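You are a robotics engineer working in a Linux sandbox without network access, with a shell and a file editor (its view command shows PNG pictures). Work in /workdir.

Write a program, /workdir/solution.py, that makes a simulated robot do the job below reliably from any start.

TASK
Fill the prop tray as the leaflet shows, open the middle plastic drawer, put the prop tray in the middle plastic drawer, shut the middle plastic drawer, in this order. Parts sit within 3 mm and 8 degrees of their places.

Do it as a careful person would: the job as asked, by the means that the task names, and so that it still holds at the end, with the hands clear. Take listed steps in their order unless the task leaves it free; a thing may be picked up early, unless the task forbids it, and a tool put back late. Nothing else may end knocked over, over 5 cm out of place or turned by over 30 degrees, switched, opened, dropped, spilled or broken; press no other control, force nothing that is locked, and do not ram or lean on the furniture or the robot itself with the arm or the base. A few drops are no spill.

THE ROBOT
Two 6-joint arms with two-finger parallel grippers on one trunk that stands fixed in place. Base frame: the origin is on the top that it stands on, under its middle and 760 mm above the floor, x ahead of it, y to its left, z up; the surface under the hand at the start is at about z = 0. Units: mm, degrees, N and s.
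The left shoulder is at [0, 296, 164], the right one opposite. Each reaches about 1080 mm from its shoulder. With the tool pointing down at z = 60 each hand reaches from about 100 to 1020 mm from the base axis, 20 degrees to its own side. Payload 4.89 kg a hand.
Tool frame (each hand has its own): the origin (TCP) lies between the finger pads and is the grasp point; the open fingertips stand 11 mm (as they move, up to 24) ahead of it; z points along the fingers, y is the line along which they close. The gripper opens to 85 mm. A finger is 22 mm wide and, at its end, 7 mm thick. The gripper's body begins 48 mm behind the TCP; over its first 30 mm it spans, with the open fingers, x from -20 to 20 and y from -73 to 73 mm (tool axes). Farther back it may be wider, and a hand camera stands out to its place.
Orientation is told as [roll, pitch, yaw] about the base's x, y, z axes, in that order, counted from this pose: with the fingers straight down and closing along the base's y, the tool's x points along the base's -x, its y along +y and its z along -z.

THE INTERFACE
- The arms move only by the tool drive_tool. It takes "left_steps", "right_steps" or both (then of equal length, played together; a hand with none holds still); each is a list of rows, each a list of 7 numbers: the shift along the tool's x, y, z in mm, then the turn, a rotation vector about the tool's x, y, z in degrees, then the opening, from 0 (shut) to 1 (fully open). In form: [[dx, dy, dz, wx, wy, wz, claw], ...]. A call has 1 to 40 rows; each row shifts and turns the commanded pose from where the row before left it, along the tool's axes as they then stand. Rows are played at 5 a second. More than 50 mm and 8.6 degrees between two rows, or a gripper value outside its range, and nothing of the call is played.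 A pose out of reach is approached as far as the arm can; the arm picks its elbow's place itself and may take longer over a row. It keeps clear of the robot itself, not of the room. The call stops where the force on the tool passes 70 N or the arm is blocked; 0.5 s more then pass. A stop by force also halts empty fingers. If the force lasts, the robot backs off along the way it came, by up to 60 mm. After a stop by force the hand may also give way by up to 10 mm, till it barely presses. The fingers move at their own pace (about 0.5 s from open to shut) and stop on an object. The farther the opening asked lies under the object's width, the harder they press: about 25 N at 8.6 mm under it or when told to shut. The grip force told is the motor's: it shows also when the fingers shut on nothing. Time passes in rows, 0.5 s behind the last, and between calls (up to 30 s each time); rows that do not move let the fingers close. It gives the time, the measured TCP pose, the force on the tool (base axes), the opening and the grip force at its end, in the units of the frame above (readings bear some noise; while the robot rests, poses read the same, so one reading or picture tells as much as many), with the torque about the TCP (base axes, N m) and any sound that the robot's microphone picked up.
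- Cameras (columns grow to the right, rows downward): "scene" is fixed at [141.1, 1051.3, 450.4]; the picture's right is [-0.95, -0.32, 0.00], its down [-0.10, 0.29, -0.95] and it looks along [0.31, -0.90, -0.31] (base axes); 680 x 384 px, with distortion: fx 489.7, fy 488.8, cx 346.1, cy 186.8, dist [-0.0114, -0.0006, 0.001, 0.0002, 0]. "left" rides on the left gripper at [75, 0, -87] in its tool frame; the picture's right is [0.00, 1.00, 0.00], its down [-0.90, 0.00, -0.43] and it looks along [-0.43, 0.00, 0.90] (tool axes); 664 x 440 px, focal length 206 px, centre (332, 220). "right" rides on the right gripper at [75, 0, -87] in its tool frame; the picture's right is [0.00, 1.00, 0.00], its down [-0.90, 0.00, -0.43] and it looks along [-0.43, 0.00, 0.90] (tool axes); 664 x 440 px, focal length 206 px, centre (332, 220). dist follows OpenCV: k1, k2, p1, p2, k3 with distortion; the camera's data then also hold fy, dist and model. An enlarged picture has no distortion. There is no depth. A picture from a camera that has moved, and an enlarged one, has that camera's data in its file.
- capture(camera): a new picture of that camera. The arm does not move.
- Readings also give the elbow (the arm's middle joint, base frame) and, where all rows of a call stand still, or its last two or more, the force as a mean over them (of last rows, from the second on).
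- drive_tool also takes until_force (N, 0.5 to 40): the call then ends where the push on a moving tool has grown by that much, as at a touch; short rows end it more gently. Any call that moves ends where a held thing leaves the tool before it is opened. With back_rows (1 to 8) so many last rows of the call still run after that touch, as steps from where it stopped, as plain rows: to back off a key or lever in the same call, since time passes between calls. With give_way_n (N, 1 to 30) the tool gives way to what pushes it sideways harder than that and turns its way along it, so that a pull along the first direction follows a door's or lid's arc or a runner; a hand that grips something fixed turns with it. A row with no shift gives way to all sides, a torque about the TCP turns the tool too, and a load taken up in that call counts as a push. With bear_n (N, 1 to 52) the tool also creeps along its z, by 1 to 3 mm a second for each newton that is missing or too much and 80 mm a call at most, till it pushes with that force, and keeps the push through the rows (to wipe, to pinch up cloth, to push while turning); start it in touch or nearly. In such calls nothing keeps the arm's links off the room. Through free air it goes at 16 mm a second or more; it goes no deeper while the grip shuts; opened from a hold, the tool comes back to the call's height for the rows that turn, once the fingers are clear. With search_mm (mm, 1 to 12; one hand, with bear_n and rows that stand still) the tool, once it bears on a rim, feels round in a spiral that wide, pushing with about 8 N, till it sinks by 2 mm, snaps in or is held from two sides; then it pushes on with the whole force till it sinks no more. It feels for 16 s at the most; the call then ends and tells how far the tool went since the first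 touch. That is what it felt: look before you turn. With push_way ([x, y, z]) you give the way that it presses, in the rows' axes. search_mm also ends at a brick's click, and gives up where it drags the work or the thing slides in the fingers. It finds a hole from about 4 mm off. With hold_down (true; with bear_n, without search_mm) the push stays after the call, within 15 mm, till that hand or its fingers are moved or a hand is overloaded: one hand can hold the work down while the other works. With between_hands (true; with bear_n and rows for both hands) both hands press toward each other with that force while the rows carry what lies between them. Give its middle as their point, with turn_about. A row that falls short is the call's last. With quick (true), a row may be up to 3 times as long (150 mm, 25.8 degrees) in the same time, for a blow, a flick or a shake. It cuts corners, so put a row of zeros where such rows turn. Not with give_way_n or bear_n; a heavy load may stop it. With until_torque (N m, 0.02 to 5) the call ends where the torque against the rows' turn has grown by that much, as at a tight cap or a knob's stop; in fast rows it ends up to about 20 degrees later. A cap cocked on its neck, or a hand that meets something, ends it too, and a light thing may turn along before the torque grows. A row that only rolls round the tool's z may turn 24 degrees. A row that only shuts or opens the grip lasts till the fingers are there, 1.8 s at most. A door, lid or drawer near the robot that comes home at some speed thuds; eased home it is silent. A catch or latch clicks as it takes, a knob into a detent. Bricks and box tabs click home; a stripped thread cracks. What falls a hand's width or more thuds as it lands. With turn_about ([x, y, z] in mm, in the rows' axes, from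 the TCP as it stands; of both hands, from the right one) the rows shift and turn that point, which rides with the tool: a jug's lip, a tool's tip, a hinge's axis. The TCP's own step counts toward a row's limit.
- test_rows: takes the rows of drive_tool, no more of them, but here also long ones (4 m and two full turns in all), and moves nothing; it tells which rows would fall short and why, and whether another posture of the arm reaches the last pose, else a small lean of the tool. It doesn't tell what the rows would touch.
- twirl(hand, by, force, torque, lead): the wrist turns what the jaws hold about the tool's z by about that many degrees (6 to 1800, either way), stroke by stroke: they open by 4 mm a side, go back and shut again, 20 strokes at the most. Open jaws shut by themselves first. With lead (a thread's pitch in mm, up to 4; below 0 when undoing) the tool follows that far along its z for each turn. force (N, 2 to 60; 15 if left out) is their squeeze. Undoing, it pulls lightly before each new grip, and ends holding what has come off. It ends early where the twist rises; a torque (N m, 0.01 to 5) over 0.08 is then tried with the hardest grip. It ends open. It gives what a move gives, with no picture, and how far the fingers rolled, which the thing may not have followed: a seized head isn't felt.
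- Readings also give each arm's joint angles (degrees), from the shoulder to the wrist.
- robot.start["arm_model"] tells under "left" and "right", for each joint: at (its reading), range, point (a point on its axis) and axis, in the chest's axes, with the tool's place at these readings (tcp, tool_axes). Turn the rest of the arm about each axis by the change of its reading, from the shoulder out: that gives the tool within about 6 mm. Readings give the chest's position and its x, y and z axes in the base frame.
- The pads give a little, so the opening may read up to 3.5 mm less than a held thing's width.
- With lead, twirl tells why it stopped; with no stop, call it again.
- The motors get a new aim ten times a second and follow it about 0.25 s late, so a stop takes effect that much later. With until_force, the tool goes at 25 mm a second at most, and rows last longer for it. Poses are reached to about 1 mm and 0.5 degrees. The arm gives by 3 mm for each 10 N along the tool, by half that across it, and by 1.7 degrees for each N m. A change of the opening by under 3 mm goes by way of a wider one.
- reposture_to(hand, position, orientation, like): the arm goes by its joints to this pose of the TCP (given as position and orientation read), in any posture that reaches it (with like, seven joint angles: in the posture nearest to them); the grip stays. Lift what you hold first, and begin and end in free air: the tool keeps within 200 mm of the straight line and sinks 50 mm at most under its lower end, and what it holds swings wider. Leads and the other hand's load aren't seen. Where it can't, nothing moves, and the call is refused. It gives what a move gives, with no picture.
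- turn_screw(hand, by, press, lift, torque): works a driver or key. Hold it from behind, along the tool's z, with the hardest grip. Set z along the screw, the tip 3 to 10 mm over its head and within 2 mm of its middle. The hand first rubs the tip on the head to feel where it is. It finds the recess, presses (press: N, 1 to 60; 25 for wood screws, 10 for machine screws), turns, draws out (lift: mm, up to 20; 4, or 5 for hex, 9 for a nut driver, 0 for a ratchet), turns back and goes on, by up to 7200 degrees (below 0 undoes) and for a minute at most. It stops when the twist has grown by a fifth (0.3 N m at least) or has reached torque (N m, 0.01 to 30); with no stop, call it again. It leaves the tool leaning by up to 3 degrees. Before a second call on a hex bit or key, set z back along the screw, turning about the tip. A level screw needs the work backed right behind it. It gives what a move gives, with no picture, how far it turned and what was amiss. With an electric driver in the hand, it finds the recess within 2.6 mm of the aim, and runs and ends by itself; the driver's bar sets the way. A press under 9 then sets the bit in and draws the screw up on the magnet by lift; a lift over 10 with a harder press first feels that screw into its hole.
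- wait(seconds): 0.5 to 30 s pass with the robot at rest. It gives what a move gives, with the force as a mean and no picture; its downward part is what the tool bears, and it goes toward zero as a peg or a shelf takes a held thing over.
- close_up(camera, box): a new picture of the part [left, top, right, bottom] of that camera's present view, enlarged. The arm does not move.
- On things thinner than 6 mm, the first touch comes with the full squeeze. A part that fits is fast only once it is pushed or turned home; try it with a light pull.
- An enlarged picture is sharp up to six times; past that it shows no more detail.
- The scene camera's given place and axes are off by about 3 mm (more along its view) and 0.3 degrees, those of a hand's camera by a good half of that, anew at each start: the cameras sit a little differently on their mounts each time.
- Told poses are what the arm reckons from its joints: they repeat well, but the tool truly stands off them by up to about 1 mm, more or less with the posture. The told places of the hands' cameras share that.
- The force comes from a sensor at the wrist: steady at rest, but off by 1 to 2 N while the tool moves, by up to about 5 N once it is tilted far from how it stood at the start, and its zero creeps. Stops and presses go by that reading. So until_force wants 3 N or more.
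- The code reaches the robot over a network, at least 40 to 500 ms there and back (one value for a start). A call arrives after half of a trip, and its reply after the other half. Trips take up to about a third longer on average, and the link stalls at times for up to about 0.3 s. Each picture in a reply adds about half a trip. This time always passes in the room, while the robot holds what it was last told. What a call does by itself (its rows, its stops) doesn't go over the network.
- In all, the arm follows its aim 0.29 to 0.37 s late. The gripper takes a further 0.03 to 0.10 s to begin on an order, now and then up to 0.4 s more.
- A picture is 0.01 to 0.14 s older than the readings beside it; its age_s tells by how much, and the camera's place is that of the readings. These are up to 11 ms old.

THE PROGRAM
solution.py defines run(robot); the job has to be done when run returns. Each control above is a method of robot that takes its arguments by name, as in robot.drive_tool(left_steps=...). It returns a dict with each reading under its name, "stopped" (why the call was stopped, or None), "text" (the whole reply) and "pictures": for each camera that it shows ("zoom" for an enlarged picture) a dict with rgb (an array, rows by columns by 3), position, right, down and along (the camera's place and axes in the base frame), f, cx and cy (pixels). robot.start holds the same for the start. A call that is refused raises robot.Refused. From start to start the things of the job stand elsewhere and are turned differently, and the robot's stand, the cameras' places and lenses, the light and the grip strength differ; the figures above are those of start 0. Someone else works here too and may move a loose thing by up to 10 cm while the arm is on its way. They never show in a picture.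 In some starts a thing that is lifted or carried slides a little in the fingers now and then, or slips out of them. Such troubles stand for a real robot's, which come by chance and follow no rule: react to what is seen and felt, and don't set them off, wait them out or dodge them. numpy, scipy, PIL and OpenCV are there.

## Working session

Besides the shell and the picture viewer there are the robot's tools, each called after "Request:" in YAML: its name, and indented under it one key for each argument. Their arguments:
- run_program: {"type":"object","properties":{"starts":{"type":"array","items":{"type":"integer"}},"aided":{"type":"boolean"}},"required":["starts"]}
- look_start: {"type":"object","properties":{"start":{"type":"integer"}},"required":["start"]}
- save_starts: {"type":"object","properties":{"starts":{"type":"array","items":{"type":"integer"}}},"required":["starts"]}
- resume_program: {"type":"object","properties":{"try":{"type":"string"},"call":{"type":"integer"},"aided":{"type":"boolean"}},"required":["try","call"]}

Start 0 reads:
time_s: 0.0
left_position: [560.0, 30.7, 371.2]
left_orientation: [0.0, 0.0, 0.0]
left_contact_force: [0.0, 0.0, 0.0]
left_wrist_torque: [0.0, 0.0, 0.0]
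left_finger_gap: 85.3
left_grasp_force: 0.0
left_joint angles: [25.7, 17.8, 0.0, 65.7, 83.5, 90.0, 25.6]
left_elbow: [174.0, 357.0, 569.0]
right_position: [472.0, -396.1, 333.2]
right_orientation: [-0.1, 0.0, 0.0]
right_contact_force: [0.0, 0.0, 0.0]
right_wrist_torque: [0.0, 0.0, 0.0]
right_finger_gap: 85.3
right_grasp_force: 0.0
right_joint angles: [-15.5, -13.9, 0.0, 104.1, 90.3, 90.1, -15.5]
right_elbow: [-36.2, -386.0, 576.9]
chest position: [0.0, -0.2, 164.1]
chest axes: [[1.0, -0.0002, 0.0], [0.0002, 1.0, 0.0], [0.0, 0.0, 1.0]]
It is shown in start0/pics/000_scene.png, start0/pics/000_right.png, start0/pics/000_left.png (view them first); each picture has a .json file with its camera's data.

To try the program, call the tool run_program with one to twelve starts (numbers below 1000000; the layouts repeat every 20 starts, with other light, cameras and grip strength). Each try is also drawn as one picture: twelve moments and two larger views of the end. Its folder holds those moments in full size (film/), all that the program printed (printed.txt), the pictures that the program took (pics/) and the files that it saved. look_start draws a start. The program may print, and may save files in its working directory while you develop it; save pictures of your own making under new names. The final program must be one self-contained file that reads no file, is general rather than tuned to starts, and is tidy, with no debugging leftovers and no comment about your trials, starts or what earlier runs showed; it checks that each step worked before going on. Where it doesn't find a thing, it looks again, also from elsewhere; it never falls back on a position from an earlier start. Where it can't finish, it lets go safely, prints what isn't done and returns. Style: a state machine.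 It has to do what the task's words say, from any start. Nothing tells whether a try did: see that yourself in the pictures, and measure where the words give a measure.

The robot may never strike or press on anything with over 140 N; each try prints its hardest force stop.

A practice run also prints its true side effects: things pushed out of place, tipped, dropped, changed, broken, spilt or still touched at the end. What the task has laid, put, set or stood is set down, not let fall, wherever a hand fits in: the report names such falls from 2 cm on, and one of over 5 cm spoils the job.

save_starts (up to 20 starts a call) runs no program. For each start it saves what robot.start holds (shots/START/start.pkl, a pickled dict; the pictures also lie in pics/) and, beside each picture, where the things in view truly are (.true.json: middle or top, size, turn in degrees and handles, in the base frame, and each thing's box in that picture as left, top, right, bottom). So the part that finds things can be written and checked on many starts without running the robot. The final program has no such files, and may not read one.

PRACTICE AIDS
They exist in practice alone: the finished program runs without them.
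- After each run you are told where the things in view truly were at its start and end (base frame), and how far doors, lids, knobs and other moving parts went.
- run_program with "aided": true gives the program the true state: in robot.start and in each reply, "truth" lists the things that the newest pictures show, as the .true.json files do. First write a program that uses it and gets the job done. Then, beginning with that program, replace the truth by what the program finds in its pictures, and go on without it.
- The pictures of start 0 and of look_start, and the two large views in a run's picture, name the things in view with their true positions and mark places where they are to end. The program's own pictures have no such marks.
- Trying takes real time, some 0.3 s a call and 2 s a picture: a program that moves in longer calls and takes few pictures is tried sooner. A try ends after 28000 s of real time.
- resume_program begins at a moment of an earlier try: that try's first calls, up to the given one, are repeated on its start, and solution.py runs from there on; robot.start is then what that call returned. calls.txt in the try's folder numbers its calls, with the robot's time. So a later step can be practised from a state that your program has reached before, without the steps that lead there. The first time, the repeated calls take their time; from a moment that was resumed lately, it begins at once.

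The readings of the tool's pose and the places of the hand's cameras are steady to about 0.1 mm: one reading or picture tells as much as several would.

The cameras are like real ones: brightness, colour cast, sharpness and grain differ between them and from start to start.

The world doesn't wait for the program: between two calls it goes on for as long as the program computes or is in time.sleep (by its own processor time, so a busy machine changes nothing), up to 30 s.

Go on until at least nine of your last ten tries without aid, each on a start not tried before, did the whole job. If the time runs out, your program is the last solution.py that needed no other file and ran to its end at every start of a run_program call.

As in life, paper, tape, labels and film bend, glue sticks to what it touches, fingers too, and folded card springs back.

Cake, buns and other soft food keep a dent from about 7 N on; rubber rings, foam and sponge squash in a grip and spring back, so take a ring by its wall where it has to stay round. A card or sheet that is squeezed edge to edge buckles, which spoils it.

```bash
cd /workdir; ls -laR . | head -50; cat start0/pics/*.json
```

```text
.:
total 16
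drwxr-xr-x  4 agent agent 4096 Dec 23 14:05 .
drwxr-xr-x 22 root  root  4096 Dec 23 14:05 ..
drwxr-xr-x  2 agent agent 4096 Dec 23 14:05 pics
drwxr-xr-x  3 agent agent 4096 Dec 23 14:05 start0

./pics:
total 8
drwxr-xr-x 2 agent agent 4096 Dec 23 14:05 .
drwxr-xr-x 4 agent agent 4096 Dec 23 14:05 ..

./start0:
total 12
drwxr-xr-x 3 agent agent 4096 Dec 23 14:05 .
drwxr-xr-x 4 agent agent 4096 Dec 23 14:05 ..
drwxr-xr-x 2 agent agent 4096 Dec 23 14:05 pics

./start0/pics:
total 1236
drwxr-xr-x 2 agent agent   4096 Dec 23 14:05 .
drwxr-xr-x 3 agent agent   4096 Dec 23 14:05 ..
-rw-r--r-- 1 agent agent    192 Jan  1  1970 000_left.json
-rw-r--r-- 1 agent agent 377153 Jan  1  1970 000_left.png
-rw-r--r-- 1 agent agent    194 Jan  1  1970 000_right.json
-rw-r--r-- 1 agent agent 452520 Jan  1  1970 000_right.png
-rw-r--r-- 1 agent agent    275 Jan  1  1970 000_scene.json
-rw-r--r-- 1 agent agent 406171 Jan  1  1970 000_scene.png
{"position": [485.0, 30.6, 459.2], "right": [0.001, 1.0, -0.0001], "down": [0.9023, -0.0009, 0.4311], "along": [0.4311, -0.0005, -0.9023], "f": 206.0, "cx": 332.0, "cy": 220.0, "age_s": 0.102}{"position": [396.2, -395.4, 420.4], "right": [0.0007, 1.0, -0.0018], "down": [0.9021, 0.0002, 0.4315], "along": [0.4315, -0.0019, -0.9021], "f": 206.0, "cx": 332.0, "cy": 220.0, "age_s": 0.111}{"position": [141.1, 1051.3, 450.4], "right": [-0.9465, -0.3228, 0.0], "down": [-0.0988, 0.2895, -0.9521], "along": [0.3074, -0.9011, -0.3059], "f": 489.7, "cx": 346.1, "cy": 186.8, "fy": 488.8, "dist": [-0.0114, -0.0006, 0.001, 0.0002, 0], "model": "radial", "age_s": 0.096}
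```

View /workdir/start0/pics/000_scene.png

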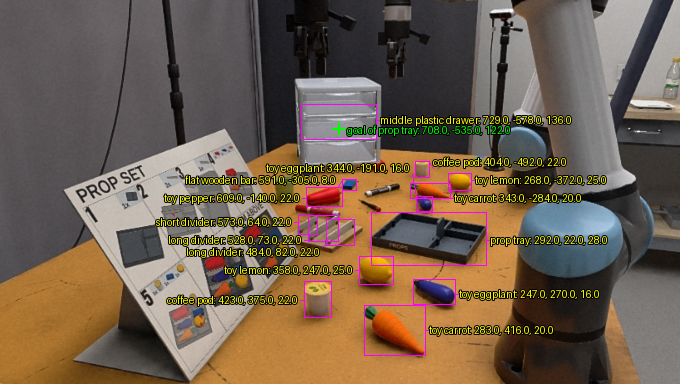

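View /workdir/start0/pics/000_right.png

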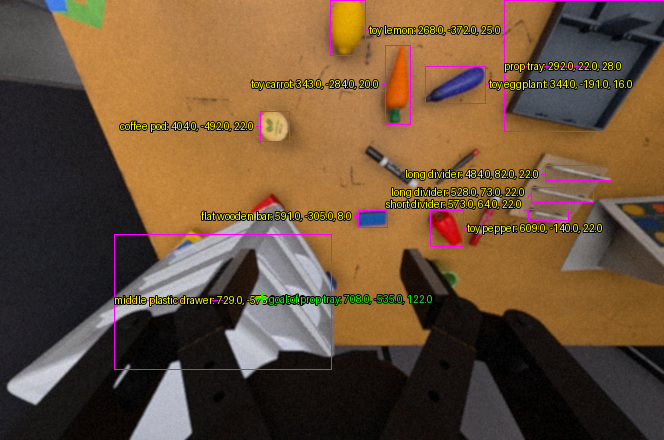

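View /workdir/start0/pics/000_left.png

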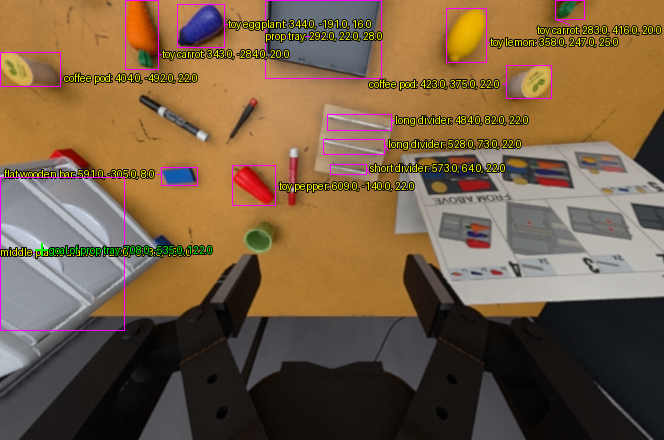

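Request:
save_starts:
  starts: [0,1,2,3,4,5,6,7,8,9,10,11,12,13,14,15,16,17,18,19]

```text
shots/0: start.pkl, pics/000_scene.true.json, pics/000_right.true.json, pics/000_left.true.json
shots/1: start.pkl, pics/000_scene.true.json, pics/000_right.true.json, pics/000_left.true.json
shots/2: start.pkl, pics/000_scene.true.json, pics/000_right.true.json, pics/000_left.true.json
shots/3: start.pkl, pics/000_scene.true.json, pics/000_right.true.json, pics/000_left.true.json
shots/4: start.pkl, pics/000_scene.true.json, pics/000_right.true.json, pics/000_left.true.json
shots/5: start.pkl, pics/000_scene.true.json, pics/000_right.true.json, pics/000_left.true.json
shots/6: start.pkl, pics/000_scene.true.json, pics/000_right.true.json, pics/000_left.true.json
shots/7: start.pkl, pics/000_scene.true.json, pics/000_right.true.json, pics/000_left.true.json
shots/8: start.pkl, pics/000_scene.true.json, pics/000_right.true.json, pics/000_left.true.json
shots/9: start.pkl, pics/000_scene.true.json, pics/000_right.true.json, pics/000_left.true.json
shots/10: start.pkl, pics/000_scene.true.json, pics/000_right.true.json, pics/000_left.true.json
shots/11: start.pkl, pics/000_scene.true.json, pics/000_right.true.json, pics/000_left.true.json
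shots/12: start.pkl, pics/000_scene.true.json, pics/000_right.true.json, pics/000_left.true.json
shots/13: start.pkl, pics/000_scene.true.json, pics/000_right.true.json, pics/000_left.true.json
shots/14: start.pkl, pics/000_scene.true.json, pics/000_right.true.json, pics/000_left.true.json
shots/15: start.pkl, pics/000_scene.true.json, pics/000_right.true.json, pics/000_left.true.json
shots/16: start.pkl, pics/000_scene.true.json, pics/000_right.true.json, pics/000_left.true.json
shots/17: start.pkl, pics/000_scene.true.json, pics/000_right.true.json, pics/000_left.true.json
shots/18: start.pkl, pics/000_scene.true.json, pics/000_right.true.json, pics/000_left.true.json
shots/19: start.pkl, pics/000_scene.true.json, pics/000_right.true.json, pics/000_left.true.json
```

```bash
cd /workdir; nproc; free -g; python3 -V; python3 -c "import cv2, scipy, numpy; print(cv2.__version__, scipy.__version__, numpy.__version__)"; pip list 2>/dev/null; ls -R shots/0; cat shots/0/pics/*.true.json
```

```text
2
               total        used        free      shared  buff/cache   available
Mem:               3           0           3           0           0           3
Swap:              0           0           0
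Python 3.13.15
4.12.0 1.16.1 2.3.5
shots/0:
pics
start.pkl

shots/0/pics:
000_left.json
000_left.png
000_left.true.json
000_right.json
000_right.png
000_right.true.json
000_scene.json
000_scene.png
000_scene.true.json
{"time_s": 0.0, "things": [{"name": "prop tray", "centre": [292.0, 22.0, 28.0], "size": [212.0, 176.0, 56.0], "yaw": 170.0, "tilt": 0, "foot_top_z": [0.0, 56.0], "handles": [[269.0, 26.0, 45.0]], "box": [265, 0, 381, 78]}, {"name": "long divider", "centre": [484.0, 82.0, 22.0], "size": [123.0, 3.0, 20.0], "yaw": -101.0, "tilt": 0, "foot_top_z": [12.0, 32.0], "box": [327, 114, 391, 130]}, {"name": "long divider", "centre": [528.0, 73.0, 22.0], "size": [123.0, 3.0, 20.0], "yaw": -101.0, "tilt": 0, "foot_top_z": [12.0, 32.0], "box": [323, 139, 384, 154]}, {"name": "short divider", "centre": [573.0, 64.0, 22.0], "size": [77.0, 3.0, 20.0], "yaw": -101.0, "tilt": 0, "foot_top_z": [12.0, 32.0], "box": [330, 164, 366, 174]}, {"name": "toy carrot", "centre": [343.0, -284.0, 20.0], "size": [114.0, 40.0, 40.0], "yaw": -3.0, "tilt": 0, "foot_top_z": [0.0, 40.0], "box": [125, 0, 158, 69]}, {"name": "toy eggplant", "centre": [344.0, -191.0, 16.0], "size": [91.0, 32.0, 31.0], "yaw": 114.0, "tilt": 0, "foot_top_z": [0.0, 31.0], "box": [177, 4, 224, 47]}, {"name": "toy pepper", "centre": [609.0, -140.0, 22.0], "size": [102.0, 45.0, 45.0], "yaw": -140.0, "tilt": 0, "foot_top_z": [0.0, 45.0], "box": [232, 165, 275, 205]}, {"name": "toy lemon", "centre": [268.0, -372.0, 25.0], "size": [70.0, 51.0, 51.0], "yaw": -7.0, "tilt": 0, "foot_top_z": [0.0, 51.0]}, {"name": "flat wooden bar", "centre": [591.0, -305.0, 8.0], "size": [62.0, 32.0, 15.0], "yaw": -85.0, "tilt": 0, "foot_top_z": [0.0, 15.0], "box": [161, 167, 197, 185]}, {"name": "coffee pod", "centre": [404.0, -492.0, 22.0],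 "size": [46.0, 46.0, 44.0], "yaw": 163.0, "tilt": 0, "foot_top_z": [0.0, 44.0], "box": [0, 52, 60, 86]}, {"name": "toy carrot", "centre": [283.0, 416.0, 20.0], "size": [114.0, 40.0, 40.0], "yaw": -27.0, "tilt": 0, "foot_top_z": [0.0, 40.0], "box": [555, 0, 584, 19]}, {"name": "toy eggplant", "centre": [247.0, 270.0, 16.0], "size": [91.0, 32.0, 31.0], "yaw": 145.0, "tilt": 0, "foot_top_z": [0.0, 31.0]}, {"name": "toy lemon", "centre": [358.0, 247.0, 25.0], "size": [70.0, 51.0, 51.0], "yaw": 162.0, "tilt": 0, "foot_top_z": [0.0, 51.0], "box": [446, 8, 486, 62]}, {"name": "coffee pod", "centre": [423.0, 375.0, 22.0], "size": [46.0, 46.0, 44.0], "yaw": -47.0, "tilt": 0, "foot_top_z": [0.0, 44.0], "box": [506, 65, 551, 98]}, {"name": "middle plastic drawer", "centre": [729.0, -578.0, 136.0], "handles": [[655.0, -426.0, 183.0]], "moves": "slides", "axis": [-0.44, 0.9, 0.0], "now": 0.0, "shut_open": [0.0, 210.0], "box": [0, 177, 124, 330]}, {"name": "middle plastic drawer inside", "top": [708.0, -535.0, 122.0], "size": [216.0, 184.0], "yaw": -154.0}]}{"time_s": 0.0, "things": [{"name": "prop tray", "centre": [292.0, 22.0, 28.0], "size": [212.0, 176.0, 56.0], "yaw": 170.0, "tilt": 0, "foot_top_z": [0.0, 56.0], "handles": [[269.0, 26.0, 45.0]], "box": [504, 0, 664, 131]}, {"name": "long divider", "centre": [484.0, 82.0, 22.0], "size": [123.0, 3.0, 20.0], "yaw": -101.0, "tilt": 0, "foot_top_z": [12.0, 32.0], "box": [545, 165, 611, 180]}, {"name": "long divider", "centre": [528.0, 73.0, 22.0], "size": [123.0, 3.0, 20.0], "yaw": -101.0, "tilt": 0, "foot_top_z": [12.0, 32.0], "box": [531, 187, 593, 202]}, {"name": "short divider", "centre": [573.0, 64.0, 22.0], "size": [77.0, 3.0, 20.0], "yaw": -101.0, "tilt": 0, "foot_top_z": [12.0, 32.0], "box": [528, 209, 568, 220]}, {"name": "toy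 carrot", "centre": [343.0, -284.0, 20.0], "size": [114.0, 40.0, 40.0], "yaw": -3.0, "tilt": 0, "foot_top_z": [0.0, 40.0], "box": [385, 45, 410, 124]}, {"name": "toy eggplant", "centre": [344.0, -191.0, 16.0], "size": [91.0, 32.0, 31.0], "yaw": 114.0, "tilt": 0, "foot_top_z": [0.0, 31.0], "box": [425, 66, 485, 103]}, {"name": "toy pepper", "centre": [609.0, -140.0, 22.0], "size": [102.0, 45.0, 45.0], "yaw": -140.0, "tilt": 0, "foot_top_z": [0.0, 45.0], "box": [430, 210, 463, 246]}, {"name": "toy lemon", "centre": [268.0, -372.0, 25.0], "size": [70.0, 51.0, 51.0], "yaw": -7.0, "tilt": 0, "foot_top_z": [0.0, 51.0], "box": [330, 0, 365, 55]}, {"name": "flat wooden bar", "centre": [591.0, -305.0, 8.0], "size": [62.0, 32.0, 15.0], "yaw": -85.0, "tilt": 0, "foot_top_z": [0.0, 15.0], "box": [358, 210, 387, 227]}, {"name": "coffee pod", "centre": [404.0, -492.0, 22.0], "size": [46.0, 46.0, 44.0], "yaw": 163.0, "tilt": 0, "foot_top_z": [0.0, 44.0], "box": [260, 111, 289, 141]}, {"name": "toy carrot", "centre": [283.0, 416.0, 20.0], "size": [114.0, 40.0, 40.0], "yaw": -27.0, "tilt": 0, "foot_top_z": [0.0, 40.0]}, {"name": "toy eggplant", "centre": [247.0, 270.0, 16.0], "size": [91.0, 32.0, 31.0], "yaw": 145.0, "tilt": 0, "foot_top_z": [0.0, 31.0]}, {"name": "toy lemon", "centre": [358.0, 247.0, 25.0], "size": [70.0, 51.0, 51.0], "yaw": 162.0, "tilt": 0, "foot_top_z": [0.0, 51.0]}, {"name": "coffee pod", "centre": [423.0, 375.0, 22.0], "size": [46.0, 46.0, 44.0], "yaw": -47.0, "tilt": 0, "foot_top_z": [0.0, 44.0]}, {"name": "middle plastic drawer", "centre": [729.0, -578.0, 136.0], "handles": [[655.0, -426.0, 183.0]], "moves": "slides", "axis": [-0.44, 0.9, 0.0], "now": 0.0, "shut_open": [0.0, 210.0], "box": [114, 234, 331, 369]}, {"name": "middle plastic drawer inside", "top": [708.0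, -535.0, 122.0], "size": [216.0, 184.0], "yaw": -154.0}]}{"time_s": 0.0, "things": [{"name": "prop tray", "centre": [292.0, 22.0, 28.0], "size": [212.0, 176.0, 56.0], "yaw": 170.0, "tilt": 0, "foot_top_z": [0.0, 56.0], "handles": [[269.0, 26.0, 45.0]], "box": [371, 212, 486, 265]}, {"name": "long divider", "centre": [484.0, 82.0, 22.0], "size": [123.0, 3.0, 20.0], "yaw": -101.0, "tilt": 0, "foot_top_z": [12.0, 32.0], "box": [326, 219, 354, 245]}, {"name": "long divider", "centre": [528.0, 73.0, 22.0], "size": [123.0, 3.0, 20.0], "yaw": -101.0, "tilt": 0, "foot_top_z": [12.0, 32.0], "box": [308, 215, 338, 241]}, {"name": "short divider", "centre": [573.0, 64.0, 22.0], "size": [77.0, 3.0, 20.0], "yaw": -101.0, "tilt": 0, "foot_top_z": [12.0, 32.0], "box": [298, 215, 317, 234]}, {"name": "toy carrot", "centre": [343.0, -284.0, 20.0], "size": [114.0, 40.0, 40.0], "yaw": -3.0, "tilt": 0, "foot_top_z": [0.0, 40.0], "box": [410, 183, 450, 198]}, {"name": "toy eggplant", "centre": [344.0, -191.0, 16.0], "size": [91.0, 32.0, 31.0], "yaw": 114.0, "tilt": 0, "foot_top_z": [0.0, 31.0], "box": [416, 196, 432, 211]}, {"name": "toy pepper", "centre": [609.0, -140.0, 22.0], "size": [102.0, 45.0, 45.0], "yaw": -140.0, "tilt": 0, "foot_top_z": [0.0, 45.0], "box": [306, 187, 342, 206]}, {"name": "toy lemon", "centre": [268.0, -372.0, 25.0], "size": [70.0, 51.0, 51.0], "yaw": -7.0, "tilt": 0, "foot_top_z": [0.0, 51.0], "box": [448, 173, 471, 190]}, {"name": "flat wooden bar", "centre": [591.0, -305.0, 8.0], "size": [62.0, 32.0, 15.0], "yaw": -85.0, "tilt": 0, "foot_top_z": [0.0, 15.0], "box": [342, 179, 356, 190]}, {"name": "coffee pod", "centre": [404.0, -492.0, 22.0], "size": [46.0, 46.0, 44.0], "yaw": 163.0, "tilt": 0, "foot_top_z": [0.0, 44.0], "box": [415, 161, 429, 177]}, {"name": "toy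 carrot", "centre": [283.0, 416.0, 20.0], "size": [114.0, 40.0, 40.0], "yaw": -27.0, "tilt": 0, "foot_top_z": [0.0, 40.0], "box": [364, 305, 425, 355]}, {"name": "toy eggplant", "centre": [247.0, 270.0, 16.0], "size": [91.0, 32.0, 31.0], "yaw": 145.0, "tilt": 0, "foot_top_z": [0.0, 31.0], "box": [413, 279, 455, 304]}, {"name": "toy lemon", "centre": [358.0, 247.0, 25.0], "size": [70.0, 51.0, 51.0], "yaw": 162.0, "tilt": 0, "foot_top_z": [0.0, 51.0], "box": [359, 256, 393, 284]}, {"name": "coffee pod", "centre": [423.0, 375.0, 22.0], "size": [46.0, 46.0, 44.0], "yaw": -47.0, "tilt": 0, "foot_top_z": [0.0, 44.0], "box": [304, 281, 331, 317]}, {"name": "middle plastic drawer", "centre": [729.0, -578.0, 136.0], "handles": [[655.0, -426.0, 183.0]], "moves": "slides", "axis": [-0.44, 0.9, 0.0], "now": 0.0, "shut_open": [0.0, 210.0], "box": [301, 104, 376, 139]}, {"name": "middle plastic drawer inside", "top": [708.0, -535.0, 122.0], "size": [216.0, 184.0], "yaw": -154.0}]}
```

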